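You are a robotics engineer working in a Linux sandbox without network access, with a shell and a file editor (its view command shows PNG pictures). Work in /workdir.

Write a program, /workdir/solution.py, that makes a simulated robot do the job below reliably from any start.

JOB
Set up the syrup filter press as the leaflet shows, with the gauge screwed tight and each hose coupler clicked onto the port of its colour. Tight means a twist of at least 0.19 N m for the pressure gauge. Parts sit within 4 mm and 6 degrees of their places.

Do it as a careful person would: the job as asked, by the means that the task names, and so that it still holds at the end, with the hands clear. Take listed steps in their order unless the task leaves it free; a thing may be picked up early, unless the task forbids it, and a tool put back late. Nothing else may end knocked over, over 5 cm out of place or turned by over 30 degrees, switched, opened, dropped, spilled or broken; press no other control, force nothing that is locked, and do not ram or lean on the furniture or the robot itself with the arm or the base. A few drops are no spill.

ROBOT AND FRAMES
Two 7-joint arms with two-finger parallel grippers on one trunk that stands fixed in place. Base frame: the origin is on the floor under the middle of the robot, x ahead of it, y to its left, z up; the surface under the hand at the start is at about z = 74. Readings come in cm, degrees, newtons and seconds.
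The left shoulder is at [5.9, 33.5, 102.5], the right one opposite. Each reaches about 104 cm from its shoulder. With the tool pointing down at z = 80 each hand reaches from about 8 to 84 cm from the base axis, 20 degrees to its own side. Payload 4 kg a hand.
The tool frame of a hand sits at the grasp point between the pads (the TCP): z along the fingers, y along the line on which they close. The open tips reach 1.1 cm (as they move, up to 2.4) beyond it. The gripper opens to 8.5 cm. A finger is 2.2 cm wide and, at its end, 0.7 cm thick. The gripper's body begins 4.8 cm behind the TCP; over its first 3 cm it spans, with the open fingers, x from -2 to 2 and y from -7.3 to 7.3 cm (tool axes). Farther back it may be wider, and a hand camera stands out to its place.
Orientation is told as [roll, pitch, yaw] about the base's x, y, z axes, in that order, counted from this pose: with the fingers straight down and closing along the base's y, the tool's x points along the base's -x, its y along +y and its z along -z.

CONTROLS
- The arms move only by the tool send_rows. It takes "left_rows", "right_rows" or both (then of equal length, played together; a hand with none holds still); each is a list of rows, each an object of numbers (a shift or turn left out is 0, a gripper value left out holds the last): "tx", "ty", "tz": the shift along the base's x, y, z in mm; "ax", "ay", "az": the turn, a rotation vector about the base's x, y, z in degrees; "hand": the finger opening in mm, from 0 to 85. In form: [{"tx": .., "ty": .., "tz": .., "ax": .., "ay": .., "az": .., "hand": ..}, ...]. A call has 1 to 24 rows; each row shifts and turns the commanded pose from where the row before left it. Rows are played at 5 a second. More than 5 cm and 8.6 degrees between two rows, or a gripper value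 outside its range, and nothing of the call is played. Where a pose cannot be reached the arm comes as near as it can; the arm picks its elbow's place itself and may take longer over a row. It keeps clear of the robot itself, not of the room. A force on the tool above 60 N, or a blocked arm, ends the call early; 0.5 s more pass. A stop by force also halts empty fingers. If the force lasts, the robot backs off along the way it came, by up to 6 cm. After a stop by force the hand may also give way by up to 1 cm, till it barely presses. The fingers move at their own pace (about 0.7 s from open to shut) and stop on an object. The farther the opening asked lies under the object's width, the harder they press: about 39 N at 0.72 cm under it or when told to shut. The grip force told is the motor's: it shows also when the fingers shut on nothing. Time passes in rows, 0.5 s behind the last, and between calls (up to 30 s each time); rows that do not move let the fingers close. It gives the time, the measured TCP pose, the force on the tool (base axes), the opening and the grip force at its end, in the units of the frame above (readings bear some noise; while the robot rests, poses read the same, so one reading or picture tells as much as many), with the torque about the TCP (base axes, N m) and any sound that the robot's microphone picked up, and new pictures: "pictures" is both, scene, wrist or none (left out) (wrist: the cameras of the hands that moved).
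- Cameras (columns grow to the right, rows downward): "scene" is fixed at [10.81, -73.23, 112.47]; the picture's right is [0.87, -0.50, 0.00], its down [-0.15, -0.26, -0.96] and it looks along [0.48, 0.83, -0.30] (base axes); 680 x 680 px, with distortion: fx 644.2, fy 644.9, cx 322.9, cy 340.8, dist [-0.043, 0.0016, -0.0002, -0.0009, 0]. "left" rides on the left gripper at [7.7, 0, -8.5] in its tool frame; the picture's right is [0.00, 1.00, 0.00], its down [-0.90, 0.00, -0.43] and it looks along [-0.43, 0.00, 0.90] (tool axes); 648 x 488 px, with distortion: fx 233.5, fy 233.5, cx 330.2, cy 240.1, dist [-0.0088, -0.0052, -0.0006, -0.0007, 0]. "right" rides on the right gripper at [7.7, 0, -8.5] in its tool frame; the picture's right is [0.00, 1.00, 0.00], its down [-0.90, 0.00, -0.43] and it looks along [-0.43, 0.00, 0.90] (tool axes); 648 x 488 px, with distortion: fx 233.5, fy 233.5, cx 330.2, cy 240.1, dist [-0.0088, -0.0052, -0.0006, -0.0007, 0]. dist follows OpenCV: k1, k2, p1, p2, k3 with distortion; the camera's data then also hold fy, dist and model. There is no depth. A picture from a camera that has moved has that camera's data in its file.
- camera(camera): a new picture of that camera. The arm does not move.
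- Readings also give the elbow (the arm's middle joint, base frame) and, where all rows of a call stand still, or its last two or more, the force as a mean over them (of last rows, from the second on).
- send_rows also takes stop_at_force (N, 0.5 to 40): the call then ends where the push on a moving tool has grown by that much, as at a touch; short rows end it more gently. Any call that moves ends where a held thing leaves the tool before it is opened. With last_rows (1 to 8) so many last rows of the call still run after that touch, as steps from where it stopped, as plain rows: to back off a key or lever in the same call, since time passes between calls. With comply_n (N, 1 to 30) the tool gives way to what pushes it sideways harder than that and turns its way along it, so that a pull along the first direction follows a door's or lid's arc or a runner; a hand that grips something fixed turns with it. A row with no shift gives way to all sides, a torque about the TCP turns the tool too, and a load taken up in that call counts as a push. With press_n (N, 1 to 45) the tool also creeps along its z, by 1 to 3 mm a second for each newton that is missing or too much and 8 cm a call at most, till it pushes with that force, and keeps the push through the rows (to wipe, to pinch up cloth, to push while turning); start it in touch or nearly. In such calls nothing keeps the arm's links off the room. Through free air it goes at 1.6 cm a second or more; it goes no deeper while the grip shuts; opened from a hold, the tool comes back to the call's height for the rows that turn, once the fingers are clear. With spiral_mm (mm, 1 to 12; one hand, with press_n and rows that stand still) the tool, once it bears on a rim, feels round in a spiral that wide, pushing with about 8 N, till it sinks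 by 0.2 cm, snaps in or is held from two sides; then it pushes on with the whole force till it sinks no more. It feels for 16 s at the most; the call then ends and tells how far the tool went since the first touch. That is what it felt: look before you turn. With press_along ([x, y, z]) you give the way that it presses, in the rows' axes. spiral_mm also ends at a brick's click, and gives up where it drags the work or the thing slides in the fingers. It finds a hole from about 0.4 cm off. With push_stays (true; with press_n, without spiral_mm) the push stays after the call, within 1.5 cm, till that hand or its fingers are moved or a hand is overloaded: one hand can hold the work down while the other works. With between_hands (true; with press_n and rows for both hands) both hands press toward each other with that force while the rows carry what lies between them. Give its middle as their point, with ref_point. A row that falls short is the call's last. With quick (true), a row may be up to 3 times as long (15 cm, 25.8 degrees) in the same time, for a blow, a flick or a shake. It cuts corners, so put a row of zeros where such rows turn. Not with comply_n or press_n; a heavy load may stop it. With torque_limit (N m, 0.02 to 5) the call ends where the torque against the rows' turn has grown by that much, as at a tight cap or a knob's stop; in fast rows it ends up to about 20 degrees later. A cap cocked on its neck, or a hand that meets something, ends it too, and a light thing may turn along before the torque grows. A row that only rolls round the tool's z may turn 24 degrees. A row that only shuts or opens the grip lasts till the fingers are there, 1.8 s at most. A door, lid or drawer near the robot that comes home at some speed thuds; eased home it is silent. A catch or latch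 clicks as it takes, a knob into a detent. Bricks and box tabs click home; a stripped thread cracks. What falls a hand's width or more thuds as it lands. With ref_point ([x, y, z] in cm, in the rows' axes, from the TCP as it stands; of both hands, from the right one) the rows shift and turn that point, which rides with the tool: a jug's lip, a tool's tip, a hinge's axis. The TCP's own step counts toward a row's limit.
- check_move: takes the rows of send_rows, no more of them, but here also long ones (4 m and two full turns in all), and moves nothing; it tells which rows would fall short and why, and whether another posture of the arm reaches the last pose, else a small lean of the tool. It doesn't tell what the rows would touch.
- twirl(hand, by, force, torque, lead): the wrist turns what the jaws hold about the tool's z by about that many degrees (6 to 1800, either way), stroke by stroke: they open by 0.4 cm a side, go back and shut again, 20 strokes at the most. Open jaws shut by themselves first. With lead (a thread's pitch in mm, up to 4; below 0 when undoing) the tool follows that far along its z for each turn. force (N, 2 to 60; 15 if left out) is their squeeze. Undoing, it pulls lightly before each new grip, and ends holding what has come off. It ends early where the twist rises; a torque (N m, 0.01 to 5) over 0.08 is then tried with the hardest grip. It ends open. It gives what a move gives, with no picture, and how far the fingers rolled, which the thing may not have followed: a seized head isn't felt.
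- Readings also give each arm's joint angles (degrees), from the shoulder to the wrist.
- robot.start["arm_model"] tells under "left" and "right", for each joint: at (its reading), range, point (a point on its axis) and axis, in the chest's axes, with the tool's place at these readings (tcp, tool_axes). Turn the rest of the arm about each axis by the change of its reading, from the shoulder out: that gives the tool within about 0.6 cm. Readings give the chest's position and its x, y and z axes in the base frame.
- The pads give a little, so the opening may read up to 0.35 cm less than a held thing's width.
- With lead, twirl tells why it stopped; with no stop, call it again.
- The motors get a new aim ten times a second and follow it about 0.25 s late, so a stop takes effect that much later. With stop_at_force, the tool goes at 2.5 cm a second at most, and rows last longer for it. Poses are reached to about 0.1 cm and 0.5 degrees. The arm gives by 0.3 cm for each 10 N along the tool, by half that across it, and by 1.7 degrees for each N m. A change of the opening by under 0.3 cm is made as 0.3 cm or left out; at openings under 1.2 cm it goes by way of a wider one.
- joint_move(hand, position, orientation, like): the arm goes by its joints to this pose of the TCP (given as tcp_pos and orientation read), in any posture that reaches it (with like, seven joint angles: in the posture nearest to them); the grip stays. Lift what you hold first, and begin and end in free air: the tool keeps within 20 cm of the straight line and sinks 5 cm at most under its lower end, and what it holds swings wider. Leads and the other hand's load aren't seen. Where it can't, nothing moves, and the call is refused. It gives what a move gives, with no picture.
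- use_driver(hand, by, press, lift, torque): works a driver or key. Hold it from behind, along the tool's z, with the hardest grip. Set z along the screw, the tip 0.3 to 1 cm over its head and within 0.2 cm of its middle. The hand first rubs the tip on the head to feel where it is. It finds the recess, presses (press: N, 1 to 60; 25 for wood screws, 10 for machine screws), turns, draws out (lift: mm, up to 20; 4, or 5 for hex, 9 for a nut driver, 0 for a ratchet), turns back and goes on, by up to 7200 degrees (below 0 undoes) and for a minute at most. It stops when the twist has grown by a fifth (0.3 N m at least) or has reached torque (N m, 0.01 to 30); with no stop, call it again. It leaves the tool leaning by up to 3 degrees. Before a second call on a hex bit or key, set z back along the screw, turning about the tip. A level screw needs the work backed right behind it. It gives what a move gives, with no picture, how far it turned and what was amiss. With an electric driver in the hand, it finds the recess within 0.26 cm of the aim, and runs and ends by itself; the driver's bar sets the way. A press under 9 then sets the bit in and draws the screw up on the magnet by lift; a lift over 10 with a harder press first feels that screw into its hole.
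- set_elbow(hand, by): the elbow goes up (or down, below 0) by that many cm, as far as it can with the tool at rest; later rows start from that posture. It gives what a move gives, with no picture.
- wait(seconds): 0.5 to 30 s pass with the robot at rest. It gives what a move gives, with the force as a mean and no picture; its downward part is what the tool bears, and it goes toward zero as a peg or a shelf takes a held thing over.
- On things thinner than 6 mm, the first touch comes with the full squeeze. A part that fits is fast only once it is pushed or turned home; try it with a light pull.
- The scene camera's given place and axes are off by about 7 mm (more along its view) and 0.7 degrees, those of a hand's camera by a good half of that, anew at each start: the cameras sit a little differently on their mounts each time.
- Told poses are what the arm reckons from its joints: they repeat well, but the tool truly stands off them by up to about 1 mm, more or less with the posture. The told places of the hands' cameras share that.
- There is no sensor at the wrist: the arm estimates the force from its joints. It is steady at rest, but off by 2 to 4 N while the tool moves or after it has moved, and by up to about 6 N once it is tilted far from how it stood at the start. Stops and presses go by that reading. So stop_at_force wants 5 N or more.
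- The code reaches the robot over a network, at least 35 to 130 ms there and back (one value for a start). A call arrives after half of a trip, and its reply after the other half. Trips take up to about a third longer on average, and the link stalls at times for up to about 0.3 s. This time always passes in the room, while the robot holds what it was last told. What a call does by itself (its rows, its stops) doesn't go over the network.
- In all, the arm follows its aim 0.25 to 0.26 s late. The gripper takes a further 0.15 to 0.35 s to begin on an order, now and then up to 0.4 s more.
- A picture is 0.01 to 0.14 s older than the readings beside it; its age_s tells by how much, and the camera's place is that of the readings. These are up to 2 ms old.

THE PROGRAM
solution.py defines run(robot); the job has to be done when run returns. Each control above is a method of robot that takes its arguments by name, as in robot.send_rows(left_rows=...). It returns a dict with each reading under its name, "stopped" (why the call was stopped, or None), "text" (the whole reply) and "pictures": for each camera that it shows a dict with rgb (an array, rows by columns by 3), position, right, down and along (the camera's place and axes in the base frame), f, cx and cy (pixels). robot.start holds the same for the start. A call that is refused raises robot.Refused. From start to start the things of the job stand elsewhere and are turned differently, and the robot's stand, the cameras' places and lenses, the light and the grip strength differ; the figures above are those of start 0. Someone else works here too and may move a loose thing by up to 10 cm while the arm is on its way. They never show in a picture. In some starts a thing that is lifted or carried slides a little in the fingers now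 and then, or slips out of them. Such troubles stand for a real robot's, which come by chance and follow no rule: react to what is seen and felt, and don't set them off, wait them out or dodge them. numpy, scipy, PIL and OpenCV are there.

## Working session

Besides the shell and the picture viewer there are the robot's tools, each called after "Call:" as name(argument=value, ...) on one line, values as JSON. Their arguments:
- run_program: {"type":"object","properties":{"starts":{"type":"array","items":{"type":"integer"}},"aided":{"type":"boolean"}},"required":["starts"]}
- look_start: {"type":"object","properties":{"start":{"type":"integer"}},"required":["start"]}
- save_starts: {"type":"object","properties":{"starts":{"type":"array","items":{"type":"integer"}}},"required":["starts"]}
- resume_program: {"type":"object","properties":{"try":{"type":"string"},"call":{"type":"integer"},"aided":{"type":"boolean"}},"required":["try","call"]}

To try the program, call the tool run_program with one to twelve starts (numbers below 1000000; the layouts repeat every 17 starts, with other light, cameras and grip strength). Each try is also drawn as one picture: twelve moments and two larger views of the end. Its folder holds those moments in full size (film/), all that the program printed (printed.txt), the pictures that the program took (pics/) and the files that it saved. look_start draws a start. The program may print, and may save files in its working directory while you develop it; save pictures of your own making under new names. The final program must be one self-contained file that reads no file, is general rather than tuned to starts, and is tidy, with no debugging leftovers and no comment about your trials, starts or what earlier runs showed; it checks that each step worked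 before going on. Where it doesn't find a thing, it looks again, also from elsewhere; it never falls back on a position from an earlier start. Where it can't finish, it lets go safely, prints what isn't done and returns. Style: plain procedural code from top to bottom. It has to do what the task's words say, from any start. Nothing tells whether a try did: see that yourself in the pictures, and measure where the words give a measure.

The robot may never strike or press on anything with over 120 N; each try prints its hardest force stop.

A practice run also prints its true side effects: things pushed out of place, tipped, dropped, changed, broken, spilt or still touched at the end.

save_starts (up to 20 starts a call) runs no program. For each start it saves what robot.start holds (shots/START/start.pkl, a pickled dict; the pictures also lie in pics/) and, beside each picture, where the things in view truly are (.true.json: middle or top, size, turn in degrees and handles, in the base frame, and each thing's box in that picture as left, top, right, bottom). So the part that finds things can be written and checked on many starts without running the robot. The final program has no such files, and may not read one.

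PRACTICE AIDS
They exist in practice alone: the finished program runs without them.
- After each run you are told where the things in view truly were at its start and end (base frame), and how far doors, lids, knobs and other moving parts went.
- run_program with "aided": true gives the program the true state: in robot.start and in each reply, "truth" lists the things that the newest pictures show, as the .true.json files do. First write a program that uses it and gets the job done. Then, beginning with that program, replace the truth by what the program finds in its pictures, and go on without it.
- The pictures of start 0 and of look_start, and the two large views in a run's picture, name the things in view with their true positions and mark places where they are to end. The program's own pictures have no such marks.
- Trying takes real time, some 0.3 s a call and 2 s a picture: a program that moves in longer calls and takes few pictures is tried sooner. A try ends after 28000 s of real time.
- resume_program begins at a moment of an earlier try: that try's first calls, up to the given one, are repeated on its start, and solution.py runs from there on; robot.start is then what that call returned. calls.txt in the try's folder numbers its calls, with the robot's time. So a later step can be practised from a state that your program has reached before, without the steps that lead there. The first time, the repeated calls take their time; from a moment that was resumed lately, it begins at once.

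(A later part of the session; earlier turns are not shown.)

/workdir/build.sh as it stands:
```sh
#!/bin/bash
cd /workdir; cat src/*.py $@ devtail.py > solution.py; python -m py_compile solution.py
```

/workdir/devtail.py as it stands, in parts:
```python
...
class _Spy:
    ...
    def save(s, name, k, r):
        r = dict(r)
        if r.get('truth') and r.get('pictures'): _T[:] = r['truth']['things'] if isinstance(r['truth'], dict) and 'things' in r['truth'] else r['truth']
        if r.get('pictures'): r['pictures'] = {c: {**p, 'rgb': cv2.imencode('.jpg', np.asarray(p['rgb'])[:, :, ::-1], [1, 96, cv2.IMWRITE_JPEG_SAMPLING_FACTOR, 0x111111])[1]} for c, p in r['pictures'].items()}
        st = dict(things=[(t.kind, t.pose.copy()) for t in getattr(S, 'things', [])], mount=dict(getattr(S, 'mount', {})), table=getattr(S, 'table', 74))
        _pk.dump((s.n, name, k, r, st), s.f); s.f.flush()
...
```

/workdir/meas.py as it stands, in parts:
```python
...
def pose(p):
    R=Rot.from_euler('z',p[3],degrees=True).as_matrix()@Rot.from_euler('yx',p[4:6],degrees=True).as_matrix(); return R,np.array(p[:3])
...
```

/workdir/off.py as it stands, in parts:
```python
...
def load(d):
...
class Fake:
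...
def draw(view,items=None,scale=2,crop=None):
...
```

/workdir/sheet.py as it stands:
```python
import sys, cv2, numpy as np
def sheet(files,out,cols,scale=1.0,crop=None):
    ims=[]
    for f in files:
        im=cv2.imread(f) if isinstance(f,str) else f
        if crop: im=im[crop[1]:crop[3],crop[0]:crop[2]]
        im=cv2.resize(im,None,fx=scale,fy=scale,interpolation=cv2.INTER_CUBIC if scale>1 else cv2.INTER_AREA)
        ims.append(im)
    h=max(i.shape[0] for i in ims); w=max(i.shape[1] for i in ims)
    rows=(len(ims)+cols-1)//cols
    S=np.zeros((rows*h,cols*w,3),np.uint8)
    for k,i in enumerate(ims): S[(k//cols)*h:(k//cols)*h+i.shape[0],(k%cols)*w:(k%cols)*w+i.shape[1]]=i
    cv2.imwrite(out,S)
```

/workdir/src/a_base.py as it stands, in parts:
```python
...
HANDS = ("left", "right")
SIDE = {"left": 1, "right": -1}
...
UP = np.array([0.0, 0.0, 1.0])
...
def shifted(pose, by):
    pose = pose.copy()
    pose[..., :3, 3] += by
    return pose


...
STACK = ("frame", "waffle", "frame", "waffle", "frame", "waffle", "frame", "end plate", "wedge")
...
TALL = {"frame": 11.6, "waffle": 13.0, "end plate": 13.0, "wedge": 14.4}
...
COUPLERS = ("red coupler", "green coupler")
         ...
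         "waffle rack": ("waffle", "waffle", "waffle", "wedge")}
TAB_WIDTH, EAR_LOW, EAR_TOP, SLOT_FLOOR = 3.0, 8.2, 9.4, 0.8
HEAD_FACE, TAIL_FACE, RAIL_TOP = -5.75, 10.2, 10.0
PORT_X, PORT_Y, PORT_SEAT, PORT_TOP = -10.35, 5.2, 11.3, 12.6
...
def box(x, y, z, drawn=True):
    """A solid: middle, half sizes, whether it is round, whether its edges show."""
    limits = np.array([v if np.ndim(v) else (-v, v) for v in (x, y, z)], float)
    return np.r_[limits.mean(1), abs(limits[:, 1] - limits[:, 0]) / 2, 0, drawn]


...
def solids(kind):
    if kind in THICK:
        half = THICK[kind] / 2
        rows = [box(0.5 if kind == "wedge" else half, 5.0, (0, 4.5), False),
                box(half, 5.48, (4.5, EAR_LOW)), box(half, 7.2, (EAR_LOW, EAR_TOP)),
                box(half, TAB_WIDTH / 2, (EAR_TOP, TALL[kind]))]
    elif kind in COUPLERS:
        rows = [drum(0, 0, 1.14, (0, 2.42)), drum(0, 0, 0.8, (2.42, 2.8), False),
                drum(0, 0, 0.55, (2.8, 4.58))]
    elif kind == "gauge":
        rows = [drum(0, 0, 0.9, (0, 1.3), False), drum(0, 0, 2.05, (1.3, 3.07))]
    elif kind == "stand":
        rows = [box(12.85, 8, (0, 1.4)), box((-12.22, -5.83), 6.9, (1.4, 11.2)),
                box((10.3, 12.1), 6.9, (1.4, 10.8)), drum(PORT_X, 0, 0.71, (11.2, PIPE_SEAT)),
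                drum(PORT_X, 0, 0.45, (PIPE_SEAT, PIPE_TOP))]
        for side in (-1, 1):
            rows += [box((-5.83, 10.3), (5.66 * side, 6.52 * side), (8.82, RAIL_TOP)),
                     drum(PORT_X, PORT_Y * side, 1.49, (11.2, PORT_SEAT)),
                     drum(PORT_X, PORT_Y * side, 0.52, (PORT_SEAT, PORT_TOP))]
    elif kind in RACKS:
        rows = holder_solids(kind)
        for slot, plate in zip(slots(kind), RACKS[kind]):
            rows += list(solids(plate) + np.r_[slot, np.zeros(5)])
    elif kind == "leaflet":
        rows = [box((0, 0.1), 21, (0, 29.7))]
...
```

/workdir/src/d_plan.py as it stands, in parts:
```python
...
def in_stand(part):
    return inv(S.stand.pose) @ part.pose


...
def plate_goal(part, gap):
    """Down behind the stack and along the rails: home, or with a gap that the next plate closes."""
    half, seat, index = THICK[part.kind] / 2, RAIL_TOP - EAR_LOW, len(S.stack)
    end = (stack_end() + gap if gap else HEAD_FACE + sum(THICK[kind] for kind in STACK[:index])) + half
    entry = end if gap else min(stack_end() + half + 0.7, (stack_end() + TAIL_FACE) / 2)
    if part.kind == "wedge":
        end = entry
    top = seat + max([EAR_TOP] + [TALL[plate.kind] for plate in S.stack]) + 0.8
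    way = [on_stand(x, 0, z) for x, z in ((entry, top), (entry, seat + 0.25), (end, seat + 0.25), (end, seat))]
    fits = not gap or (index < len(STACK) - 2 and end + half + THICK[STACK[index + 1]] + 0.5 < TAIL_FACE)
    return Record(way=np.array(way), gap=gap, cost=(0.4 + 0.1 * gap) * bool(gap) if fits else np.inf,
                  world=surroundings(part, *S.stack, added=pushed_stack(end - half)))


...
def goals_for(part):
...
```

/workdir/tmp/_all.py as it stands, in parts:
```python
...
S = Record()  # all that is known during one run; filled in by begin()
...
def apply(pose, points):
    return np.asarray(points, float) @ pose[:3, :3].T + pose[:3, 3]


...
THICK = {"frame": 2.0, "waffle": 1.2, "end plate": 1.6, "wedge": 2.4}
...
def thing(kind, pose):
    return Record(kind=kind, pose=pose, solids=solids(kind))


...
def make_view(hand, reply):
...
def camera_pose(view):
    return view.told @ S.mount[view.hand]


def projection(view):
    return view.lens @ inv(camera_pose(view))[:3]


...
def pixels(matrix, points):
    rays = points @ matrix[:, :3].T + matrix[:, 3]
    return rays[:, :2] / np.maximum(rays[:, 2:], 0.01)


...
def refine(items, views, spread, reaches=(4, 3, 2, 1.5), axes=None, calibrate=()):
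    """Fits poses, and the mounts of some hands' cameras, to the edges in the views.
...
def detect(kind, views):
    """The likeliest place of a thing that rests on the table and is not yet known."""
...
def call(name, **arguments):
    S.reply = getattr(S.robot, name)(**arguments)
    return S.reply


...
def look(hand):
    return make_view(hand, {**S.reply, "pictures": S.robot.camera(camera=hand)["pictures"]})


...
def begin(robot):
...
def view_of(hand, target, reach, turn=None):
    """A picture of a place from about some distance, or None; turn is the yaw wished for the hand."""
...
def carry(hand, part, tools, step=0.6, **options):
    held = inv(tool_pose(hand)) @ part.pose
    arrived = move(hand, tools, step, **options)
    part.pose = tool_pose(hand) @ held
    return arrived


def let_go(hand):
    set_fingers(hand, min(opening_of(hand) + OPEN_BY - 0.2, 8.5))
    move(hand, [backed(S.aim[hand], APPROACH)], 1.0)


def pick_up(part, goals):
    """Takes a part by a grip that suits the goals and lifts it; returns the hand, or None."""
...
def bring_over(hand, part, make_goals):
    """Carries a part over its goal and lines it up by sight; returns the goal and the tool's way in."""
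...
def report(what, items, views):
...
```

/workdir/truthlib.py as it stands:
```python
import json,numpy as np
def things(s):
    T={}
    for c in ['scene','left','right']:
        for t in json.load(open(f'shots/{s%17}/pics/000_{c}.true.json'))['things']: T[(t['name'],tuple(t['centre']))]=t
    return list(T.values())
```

View /workdir/runs/008_start0/film.png

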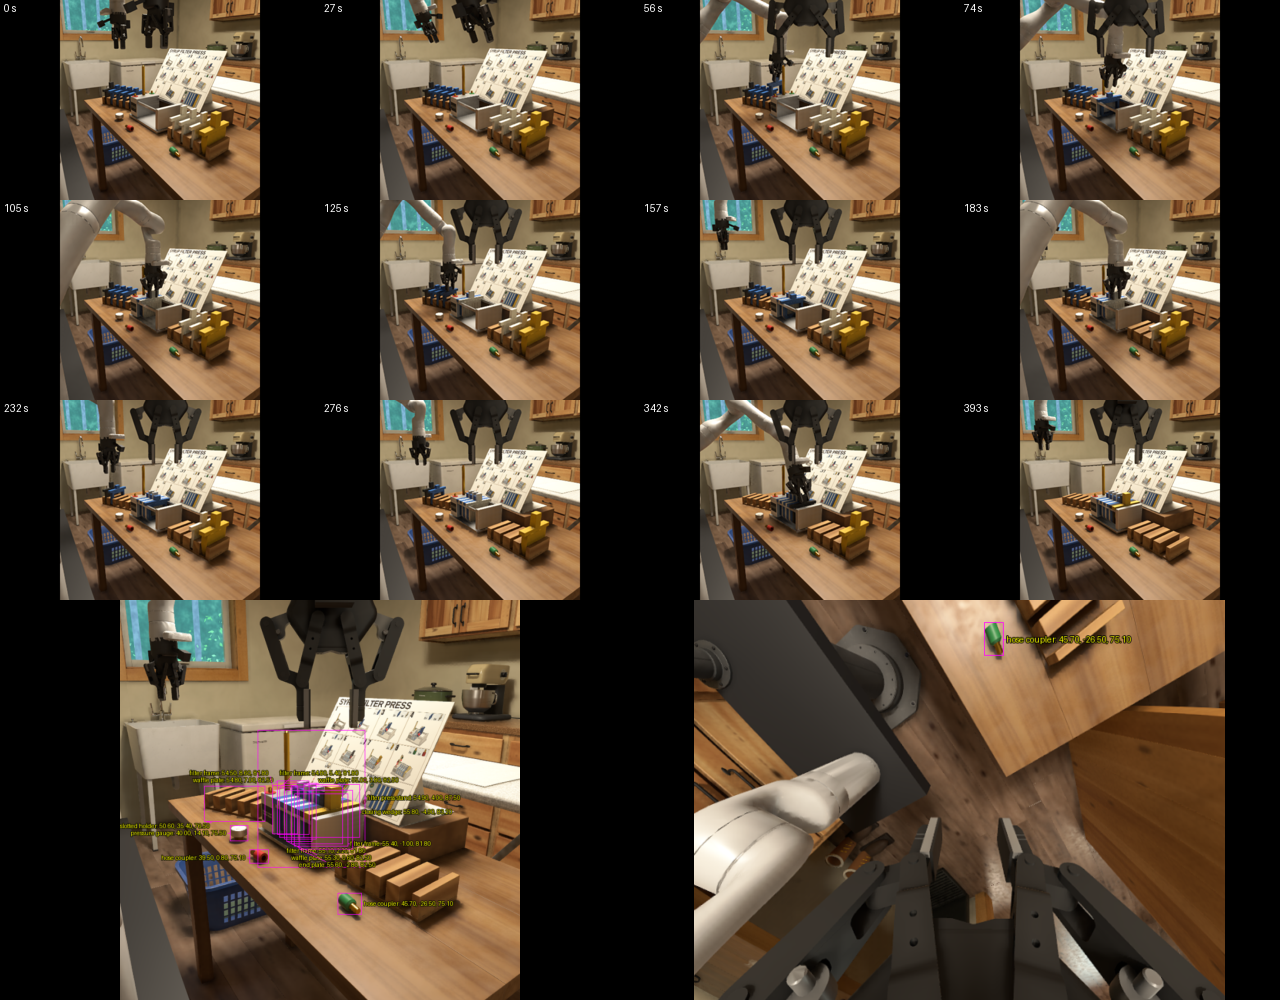

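```bash
cd /workdir && cat >> off.py <<'EOF'
def restore(st):
    S.things=[thing(k,p.copy()) for k,p in st['things']]; S.mount=dict(st['mount'])
    if S.things: S.stand=S.things[0]
def views_of(L):
    """(index in log, view) for each camera call"""
    out=[]; last=L[0][3]
    for i,(n,name,k,r,st) in enumerate(L):
        if name=='camera': out.append((i,make_view(k['camera'],{**last,'pictures':r['pictures']})))
        elif 'left_tcp_pos' in r: last=r
    return out
def show(d,which,cols=3,scale=1,over=True):
    L=load(d); begin(Fake(L[0][3])); V=dict(views_of(L)); ims=[]
    for i in which:
        restore(L[min(i+1,len(L)-1)][4]); ims.append(draw(V[i],None if over else [],scale=scale))
    sheet(ims,'/workdir/tmp/s.png',cols)
EOF
grep camera runs/008_start0/printed.txt | tr -s ' \n' ' '; python -c "
from off import *
L=load('008_start0'); c=[e[0] for e in L if e[1]=='camera']
show('008_start0',[c[5],c[6],c[8],c[-5],c[-2],c[-1]],3,1,False)"
```

```text
 #5 camera left #6 camera right #11 camera right #16 camera left #19 camera left #26 camera left #31 camera left #37 camera right #43 camera right #48 camera right #54 camera left #61 camera left #67 camera left #73 camera right #79 camera right #85 camera right #91 camera left #98 camera left #104 camera left #110 camera right #116 camera right #122 camera right #129 camera left #136 camera left #142 camera left #146 camera left #153 camera left #159 camera left #166 camera right #172 camera right #178 camera right 
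```

View /workdir/tmp/s.png

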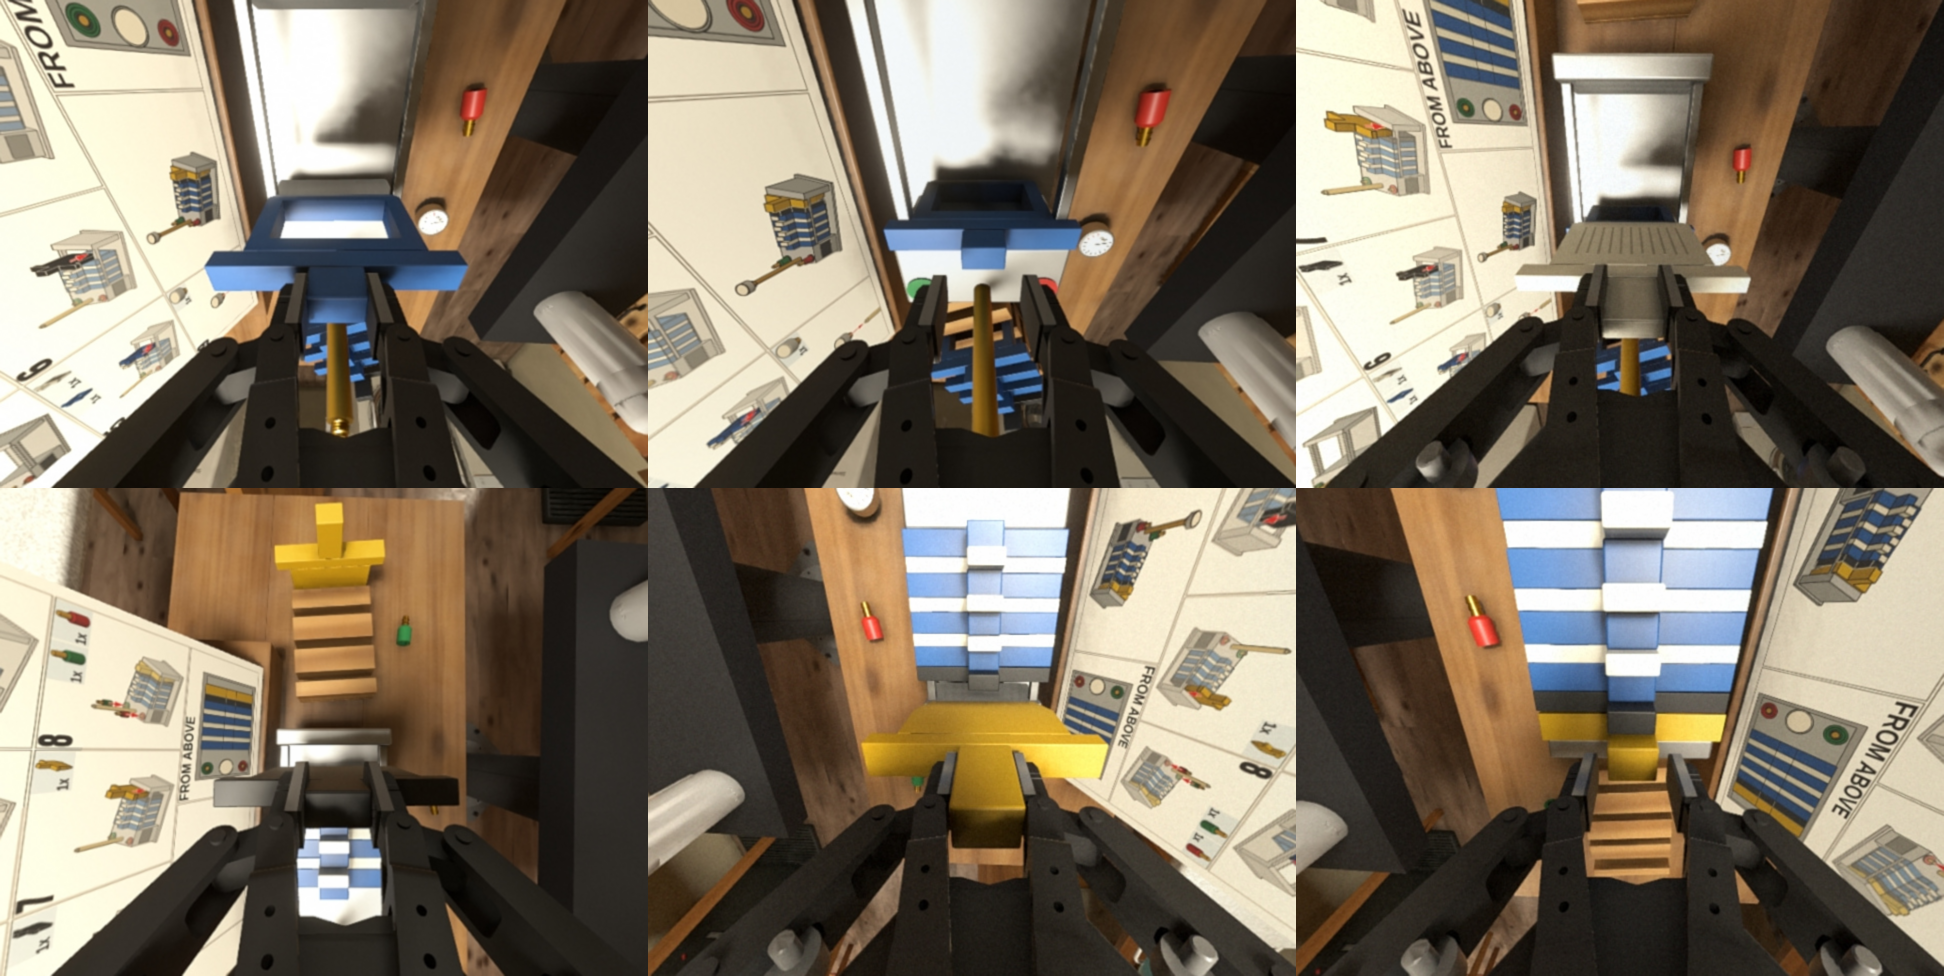

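```bash
cd /workdir && python - <<'EOF'
from off import *
L=load('008_start0'); begin(Fake(L[0][3])); V=dict(views_of(L)); ims=[]
for i,kind in ((26,'frame'),(43,'waffle'),(172,'wedge')):
    restore(L[i+1][4]); v=V[i]
    it=max([t for t in S.things if t.kind==kind],key=lambda t:t.pose[2,3])
    side=np.sign(apply(inv(it.pose),camera_pose(v)[:3,3])[0])
    ys,zs=np.meshgrid(np.arange(-8,8,0.025),np.arange(12,-1,-0.025))
    P=apply(it.pose,np.c_[np.full(ys.size,side*THICK[kind]/2),ys.ravel(),zs.ravel()])
    im=cv2.remap(v.rgb,pixels(projection(v),P).reshape(*ys.shape,2).astype(np.float32),None,cv2.INTER_CUBIC).clip(0,255).astype(np.uint8)[:,:,::-1].copy()
    for y in range(-7,8):
        for z in range(0,12): cv2.circle(im,(int((y+8)*40),int((12-z)*40)),1,(0,0,255),-1)
    ims.append(im)
for i,kind in ((26,'frame'),(43,'waffle'),(178,'wedge')):
    restore(L[i+1][4]); v=V[i]
    ims.append(draw(v,scale=3)[300:900,640:1280] if i!=43 else draw(v,scale=3)[100:700,700:1340])
sheet(ims,'tmp/s.png',3)
EOF
```

```text
(no output)
```

View /workdir/tmp/s.png

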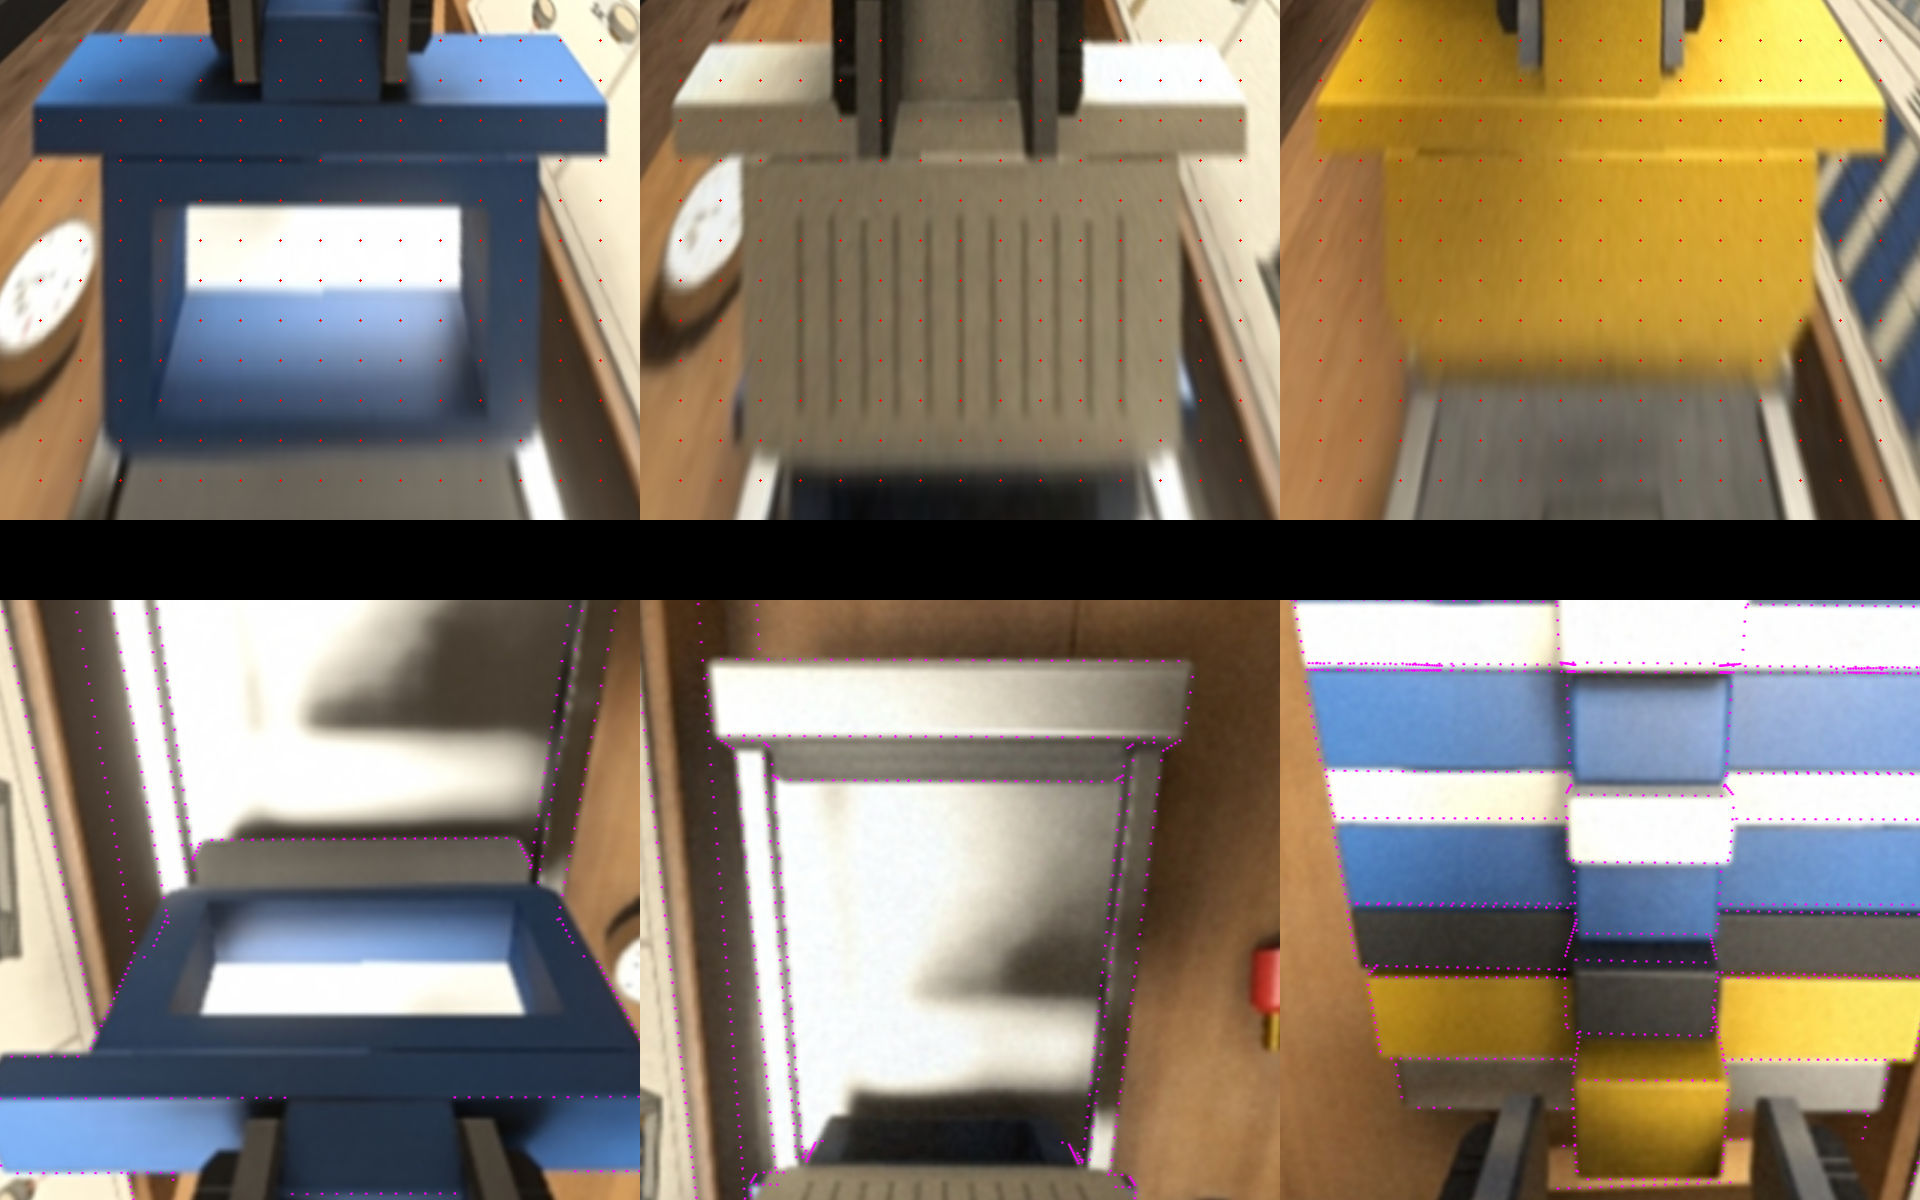

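```bash
cd /workdir && python - <<'EOF'
from off import *
ims=[]
for d,i in (('007_start0',24),('008_start0',61)):
    L=load(d); begin(Fake(L[0][3])); V=dict(views_of(L))
    restore(L[min(i+1,len(L)-1)][4]); v=V[i]
    it=[t for t in S.things if t.kind=='leaflet'][0]
    refine([it],[v],(0.3,0.3,0.1,.3,.3,.5))
    ys,zs=np.meshgrid(np.arange(-1,-19,-0.02),np.arange(9,0,-0.02))
    P=apply(it.pose,np.c_[np.zeros(ys.size),ys.ravel(),zs.ravel()])
    im=cv2.remap(v.rgb,pixels(projection(v),P).reshape(*ys.shape,2).astype(np.float32),None,cv2.INTER_CUBIC).clip(0,255)
    np.save(f'tmp/leaf{i}.npy',im)
    ims.append(im.astype(np.uint8)[:,:,::-1].copy())
sheet(ims,'tmp/s.png',2)
EOF
```

```text
(no output)
```

View /workdir/tmp/s.png

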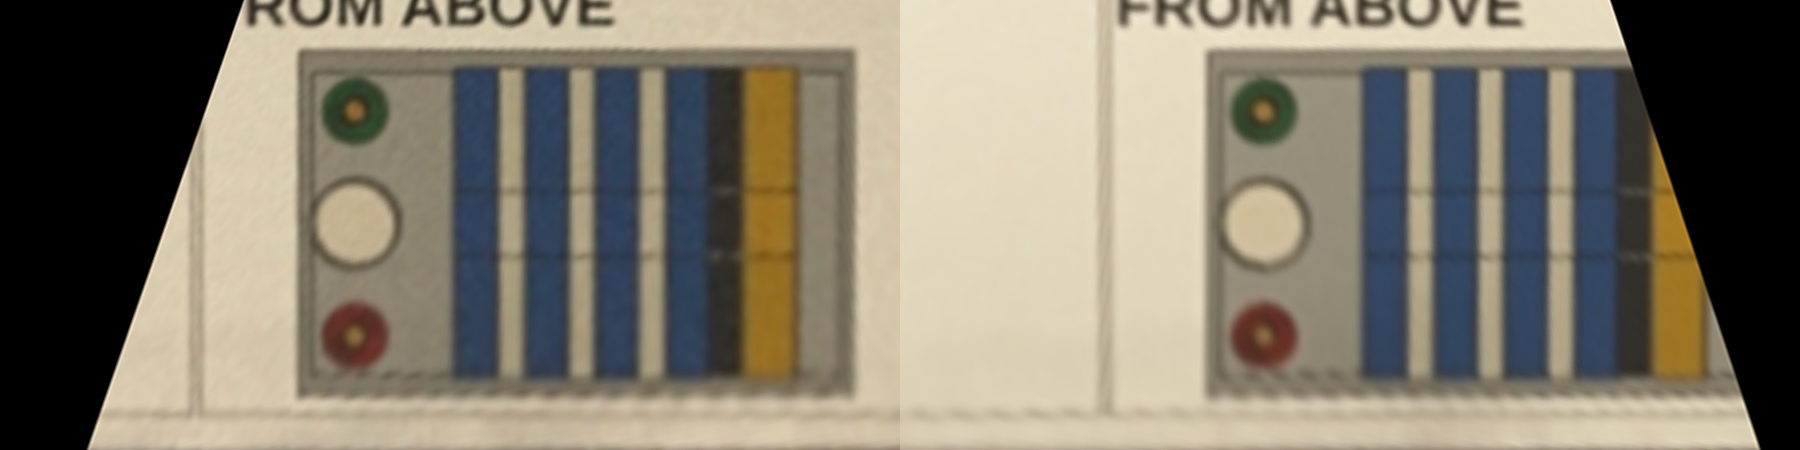

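```bash
cd /workdir && python - <<'EOF'
import numpy as np
from scipy.signal import find_peaks
from scipy.ndimage import gaussian_filter1d as g
np.set_printoptions(precision=2,suppress=True,linewidth=200)
for i in (24,61):
    im=np.load(f'tmp/leaf{i}.npy')
    p=np.r_[im[150:175],im[275:298]].mean((0,2))
    d=g(p,1.0,order=1); k,_=find_peaks(abs(d),height=0.8)
    sub=k+0.5*(abs(d[k-1])-abs(d[k+1]))/(abs(d[k-1])-2*abs(d[k])+abs(d[k+1]))
    # port centres
    def cen(r0):
        a=im[r0-40:r0+40,315:405]; w=np.clip((a.max(2)-a.min(2))/a.max(2)-0.25,0,0.1); Y,X=np.mgrid[r0-40:r0+40,315:405]; return (w*X).sum()/w.sum(),(w*Y).sum()/w.sum()
    a,b=cen(111),cen(335); sc=(b[1]-a[1])/10.4; x0=(a[0]+b[0])/2
    print(sc,[(round(float((s-x0)/sc-10.35),2),'+' if d[j]>0 else '-') for s,j in zip(sub,k) if 280<s<880])
EOF
```

```text
21.60484808233033 [(-13.04, '-'), (-12.72, '+'), (-12.49, '-'), (-12.19, '+'), (-5.87, '-'), (-4.11, '-'), (-3.66, '+'), (-2.58, '-'), (-2.12, '+'), (-0.89, '-'), (-0.4, '+'), (0.66, '-'), (1.21, '+'), (2.34, '-'), (2.83, '+'), (3.93, '-'), (4.38, '+'), (5.91, '-'), (7.58, '+'), (9.82, '-'), (10.25, '+'), (11.93, '-'), (12.33, '+'), (12.8, '+')]
21.595915571478404 [(-13.08, '-'), (-12.54, '-'), (-12.2, '+'), (-5.88, '-'), (-4.1, '-'), (-3.66, '+'), (-2.58, '-'), (-2.14, '+'), (-0.81, '-'), (-0.41, '+'), (0.65, '-'), (1.1, '+'), (2.44, '-'), (2.83, '+'), (3.93, '-'), (4.34, '+'), (5.92, '-'), (7.59, '+'), (8.21, '-'), (10.02, '-'), (10.15, '-')]
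```

```bash
cd /workdir && python - <<'EOF'
p='src/a_base.py'; s=open(p).read()
s=s.replace("3.0, 8.2, 9.4, 0.8","3.0, 8.1, 9.4, 0.8").replace("-5.75, 10.2, 10.0","-5.73, 10.25, 10.1").replace("(8.82, RAIL_TOP)","(8.9, RAIL_TOP)")
a=s.index("        half = THICK[kind] / 2\n        rows = [box(0.5"); b=s.index("    elif kind in COUPLERS:\n        rows")
s=s[:a]+'''        half = THICK[kind] / 2
        rows = [box(half, 7.2, (EAR_LOW, EAR_TOP)), box(half, TAB_WIDTH / 2, (EAR_TOP, TALL[kind]))]
        if kind == "frame":
            rows += [box(half, 5.45, z) for z in ((0.3, 1.3), (6.9, EAR_LOW))]
            rows += [box(half, (4.2 * side, 5.45 * side), (1.3, 6.9)) for side in (-1, 1)]
        elif kind == "wedge":
            rows += [box(half, 5.45, (4.5, EAR_LOW)), box(half, 5.45, (3.0, 4.5), False)]
        else:
            rows += [box(half, 5.45, (0.3, EAR_LOW))]
        rows += [box(0.5, 5.0, (0, 3.0 if kind == "wedge" else 0.3), False)]
'''+s[b:]
open(p,'w').write(s)
p='src/d_plan.py'; s=open(p).read()
s=s.replace("HEAD_FACE + sum(THICK[kind] for kind in STACK[:index])","HEAD_FACE + sum(THICK[kind] + 0.01 for kind in STACK[:index])")
s=s.replace('''    if part.kind == "wedge":
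        end = entry
''','')
open(p,'w').write(s)
EOF
cat > mkstate.py <<'EOF'
import sys; from off import *
L=load(sys.argv[1]); st=L[int(sys.argv[2])][4]
print(f'''
def resume(robot):
    begin(robot)
    S.things = [thing(k, np.array(p)) for k, p in {[(k,p.round(5).tolist()) for k,p in st['things']]}]
    S.mount = {{h: np.array(m) for h, m in {[(h,m.round(6).tolist()) for h,m in st['mount'].items()]}}}
    S.stand = S.things[0]
    inside = lambda t: (abs(in_stand(t)[:2, 3]) < (12, 7)).all()
    S.stack = sorted([t for t in S.things if t.kind in THICK and inside(t) and t.pose[2, 3] < 77], key=lambda t: in_stand(t)[0, 3])
    S.fitted = [t for t in S.things if t.kind in COUPLERS and inside(t) and t.pose[2, 3] < 86]
''')
EOF
python mkstate.py 008_start0 180 > tmp/state.py
cat > tmp/exp.py <<'EOF'
def run(robot):
    resume(robot)
    views = [view_of(h, S.stand.pose[:3, 3] + (-6, 18 * SIDE[h], 14), 24, 180) for h in HANDS]
    for kind in COUPLERS + ('gauge',):
        S.things.append(detect(kind, views)); report('found', S.things[-1:], views)
    part = S.things[-3]
    hand = pick_up(part, goals_for(part))
    goal, tools = bring_over(hand, part, goals_for)
    carry(hand, part, [tools[0], shifted(tools[-1], 1.7 * UP)])
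    report('above', [part], [look(hand)])
    carry(hand, part, [shifted(tools[-1], -0.3 * UP)], 0.1, stop_at_force=6)
    report('touch', [part], [look(hand)])
    for f in (10, 20, 30):
        call('send_rows', **{hand + '_rows': [{}] * 8}, press_n=f, press_along=[0, 0, -1])
        report('press', [part], [look(hand)])
    let_go(hand)
    report('end', [part], [look(hand)])
EOF
./build.sh tmp/state.py tmp/exp.py; tail -3 runs/008_start0/calls.txt | cut -c1-150
```

```text
178 387.2 s camera
179 387.4 s check_move
180 392.8 s send_rows
```

Call:
resume_program(try="008_start0", call=180, aided=true)

```text
start 0: the program ran to its end; ended at 448 s after 33 calls; force stops 0; side effects: none; picture: runs/009_start0/film.png
truly, at the start (base frame, cm): filter press stand middle [54.9, 4.0, 87.5], turned -85.0 degrees; filter frame middle [48.2, 39.8, 80.6], turned -62.0 degrees; waffle plate middle [56.5, -16.6, 81.3], turned -82.0 degrees; filter frame middle [50.6, 35.4, 80.6], turned -62.0 degrees; waffle plate middle [57.2, -21.6, 81.3], turned -82.0 degrees; filter frame middle [52.9, 30.9, 80.6], turned -62.0 degrees; waffle plate middle [57.9, -26.5, 81.3], turned -82.0 degrees; filter frame middle [55.3, 26.5, 80.6], turned -62.0 degrees; end plate middle [45.8, 44.2, 81.3], turned -62.0 degrees; closing wedge middle [58.7, -31.5, 82.0], turned -82.0 degrees; pressure gauge middle [40.0, 14.1, 75.5], turned -29.0 degrees; hose coupler middle [39.5, 0.8, 75.1], turned 104.0 degrees; hose coupler middle [45.7, -26.5, 75.1], turned -92.0 degrees; press leaflet middle [74.6, 5.9, 95.3], turned -87.0 degrees; slotted holder middle [57.6, -24.0, 76.5], turned -82.0 degrees; slotted holder middle [50.6, 35.4, 76.5], turned -62.0 degrees
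truly, at the end (base frame, cm): filter press stand middle [54.9, 4.0, 87.5], turned -85.0 degrees; filter frame middle [55.4, -1.0, 81.8], turned -85.0 degrees; waffle plate middle [54.8, 7.0, 82.5], turned -85.0 degrees; filter frame middle [55.1, 2.2, 81.8], turned -85.0 degrees; waffle plate middle [55.0, 3.8, 82.5], turned -85.0 degrees; filter frame middle [54.8, 5.4, 81.8], turned -85.0 degrees; waffle plate middle [55.3, 0.6, 82.5], turned -85.0 degrees; filter frame middle [54.5, 8.6, 81.8], turned -85.0 degrees; end plate middle [55.6, -2.8, 82.5], turned -85.0 degrees; closing wedge middle [55.8, -4.9, 83.2], turned -85.0 degrees; pressure gauge middle [40.0, 14.1, 75.5], turned -29.0 degrees; hose coupler middle [48.8, 13.7, 87.7], turned 155.0 degrees; hose coupler middle [45.7, -26.5, 75.1], turned -92.0 degrees; slotted holder middle [50.6, 35.4, 76.5], turned -62.0 degrees; press leaflet middle [74.6, 5.9, 95.3], turned -87.0 degrees; slotted holder middle [57.6, -24.0, 76.5], turned -82.0 degrees
```

```bash
cd /workdir && d=$(ls -d runs/* | tail -1); grep -v '^ *$' $d/printed.txt | sed 's/  */ /g; s/ q \[[^]]*\]//' | tail -42
```

```text
 #2 394.5 send_ r [32.01, -40.03, 110.04] [0.1, -0.1, -120.1] F [-0.4, 0.4, -1.0] T [-0.07, -0.26, 0.05] w 4.02
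 #4 399.5 send_ l [48.43, 21.85, 111.89] [-0.2, -0.5, -179.8] F [0.4, 0.0, 0.7] T [-0.23, 0.06, 0.13] w 8.5
 #5 camera left
 #7 404.1 send_ l [31.93, 47.98, 109.95] [-0.2, 0.1, -149.9] F [-1.4, -1.9, 0.2] T [0.3, -0.39, 0.26] w 8.5
 #9 408.2 send_ r [48.36, -14.14, 111.98] [0.1, 0.1, -179.9] F [-0.2, -0.1, -0.3] T [-0.06, 0.0, -0.08] w 8.5
 #10 camera right
found red coupler [ 39.55 0.84 75.15 -87.87 -19.48 102.5 ] like 0.45 err [0.05 0.04 0.05] true yaw 104.0 tilt 90
found green coupler [ 45.71 -26.43 75.15 89.96 -2.67 -91.7 ] like 0.61 err [0.01 0.07 0.05] true yaw -92.0 tilt 90
found gauge [39.99 14.17 75.53 -0. 0. 4.5 ] like 0.72 err [-0.01 0.07 0.03] true yaw -29.0 tilt 0
PLAN red coupler rW60:1.1
 #12 415.0 send_ r [39.09, 3.45, 81.21] [-0.2, -29.8, -77.6] F [-1.1, -0.2, -1.0] T [-0.15, -0.16, 0.12] w 3.51
 #13 camera right
track red coupler [ 39.61 0.79 75.15 -87.22 -22.19 104.27] like 0.47 err [ 0.11 -0.01 0.05] true yaw 104.0 tilt 90
 #14 418.5 send_ r {'stop_at_force': 10} [39.54, 0.92, 76.88] [-0.3, -29.9, -75.7] F [-0.6, 0.3, -0.3] T [-0.04, -0.04, 0.06] w 3.51
 #15 420.3 send_ r [39.54, 0.94, 76.9] [-0.2, -29.9, -75.7] F [-0.3, 0.5, 0.0] T [-0.05, -0.04, 0.05] w 2.26
 #16 422.4 send_ r [39.55, 0.92, 82.93] [-0.2, -29.9, -75.7] F [-2.5, -1.6, -1.4] T [0.15, -0.34, 0.33] w 2.26
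 #18 426.0 send_ r [39.11, 6.32, 91.03] [37.5, -5.2, -129.2] F [-1.5, -0.3, 0.2] T [-0.06, -0.01, 0.37] w 2.26
 #19 429.2 send_ r [47.35, 14.5, 91.02] [0.0, 60.0, 155.4] F [-2.1, -0.1, -0.5] T [0.03, 0.02, 0.2] w 2.26
 #20 camera right
held moved [-0.24 -0.01 0.22] [-0.15 -0.87 -0.32]
held red coupler [ 49.03 13.71 90.53 0.01 1.06 -24.75] like 0.32 err [ 0.13 -0.09 -0.37] true yaw 155.0 tilt 0
stand stand [ 54.92 3.9 87.5 0. -0. -84.64] like 0.66 err [ 0.02 -0.1 -0. ] true yaw -85.0 tilt 0
 #21 431.2 send_ r [47.07, 14.44, 89.77] [-0.7, 61.0, 154.8] F [0.0, 1.0, -0.3] T [-0.04, 0.28, 0.09] w 2.26
 #22 camera right
above red coupler [ 48.76 13.65 89.32 -0.1 0.01 -24.74] like 0.25 err [ 0.06 -0.05 -0.38] true yaw 155.0 tilt 1
 #23 436.3 send_ r {'stop_at_force': 6} [47.17, 14.48, 87.92] [-0.9, 61.2, 154.6] F [1.0, -0.1, 3.7] T [-0.14, 0.12, 0.35] w 2.26
 #24 camera right
touch red coupler [ 48.86 13.69 87.47 -0.09 -0.22 -24.76] like 0.56 err [ 0.06 -0.01 -0.33] true yaw 155.0 tilt 1
 #25 438.7 send_ r {'press_n': 10} [47.17, 14.49, 87.9] [-1.3, 61.5, 154.2] F [0.8, 0.2, 10.0] T [-0.19, 0.05, 0.31] w 2.26
 #26 camera right
press red coupler [ 48.86 13.69 87.47 -0.09 -0.22 -24.76] like 0.49 err [ 0.06 -0.11 -0.33] true yaw 155.0 tilt 2
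 #27 441.2 send_ r {'press_n': 20} [47.18, 14.51, 87.87] [-1.8, 62.1, 153.7] F [-1.1, -1.0, 20.1] T [-0.29, -0.13, 0.28] w 2.26
 #28 camera right
press red coupler [ 48.86 13.69 87.47 -0.09 -0.22 -24.76] like 0.44 err [ 0.06 -0.11 -0.33] true yaw 155.0 tilt 2
 #29 443.6 send_ r {'press_n': 30} [47.22, 14.46, 87.71] [-1.8, 62.6, 153.5] F [-3.6, -2.2, 30.9] T [-0.47, -0.22, 0.27] w 2.3 heard: snap
 #30 camera right
press red coupler [ 48.86 13.69 87.47 -0.09 -0.22 -24.76] like 0.42 err [ 0.06 -0.01 -0.23] true yaw 155.0 tilt 0
 #31 445.6 send_ r [47.22, 14.46, 87.71] [-1.7, 62.7, 153.6] F [-0.3, 1.0, 0.2] T [-0.13, 0.19, 0.34] w 3.28
 #32 447.9 send_ r [43.07, 16.24, 88.25] [-0.8, 61.3, 154.9] F [-0.8, 0.4, -0.3] T [-0.01, -0.03, 0.22] w 3.28
 #33 camera right
end red coupler [ 48.86 13.69 87.47 -0.09 -0.22 -24.76] like 0.58 err [ 0.06 -0.01 -0.23] true yaw 155.0 tilt 0
cpu 2 wall 67
```

```bash
cd /workdir && cat >> off.py <<'EOF'
def zoom(d,which,kind,cols=3,scale=4,half=220,over=True):
    L=load(d); begin(Fake(L[0][3])); V=dict(views_of(L)); ims=[]
    for i in which:
        restore(L[min(i+1,len(L)-1)][4]); v=V[i]
        it=min([t for t in S.things if t.kind==kind],key=lambda t:norm(t.pose[:3,3]-v.gripper.pose[:3,3]))
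        ims.append(draw(v,None if over else [],scale=scale,crop=(apply(it.pose,(0,0,8 if kind in THICK else 2)),half)))
    sheet(ims,'/workdir/tmp/s.png',cols)
EOF
python -c "
from off import *
zoom('009_start0',[13,20,22,24,30,33],'red coupler')
L=load('009_start0'); print({k:v for k,v in L[29][3].items() if k not in('truth','text') and not k.startswith(('left','right','chest'))}); print([t for t in L[33][3]['truth'] if 'coupler' in t['name']])"
```

```text
{'stopped': None, 'clock': 443.6, 'heard': 'snap', 'pictures': {}}
[{'name': 'hose coupler', 'centre': [48.8, 13.7, 87.7], 'size': [2.3, 2.3, 4.6], 'yaw': 155.0, 'tilt': 0, 'foot_top_z': [85.4, 90.0]}, {'name': 'hose coupler', 'centre': [45.7, -26.5, 75.1], 'size': [2.3, 2.3, 4.6], 'yaw': -92.0, 'tilt': 90, 'foot_top_z': [74.0, 76.3]}]
```

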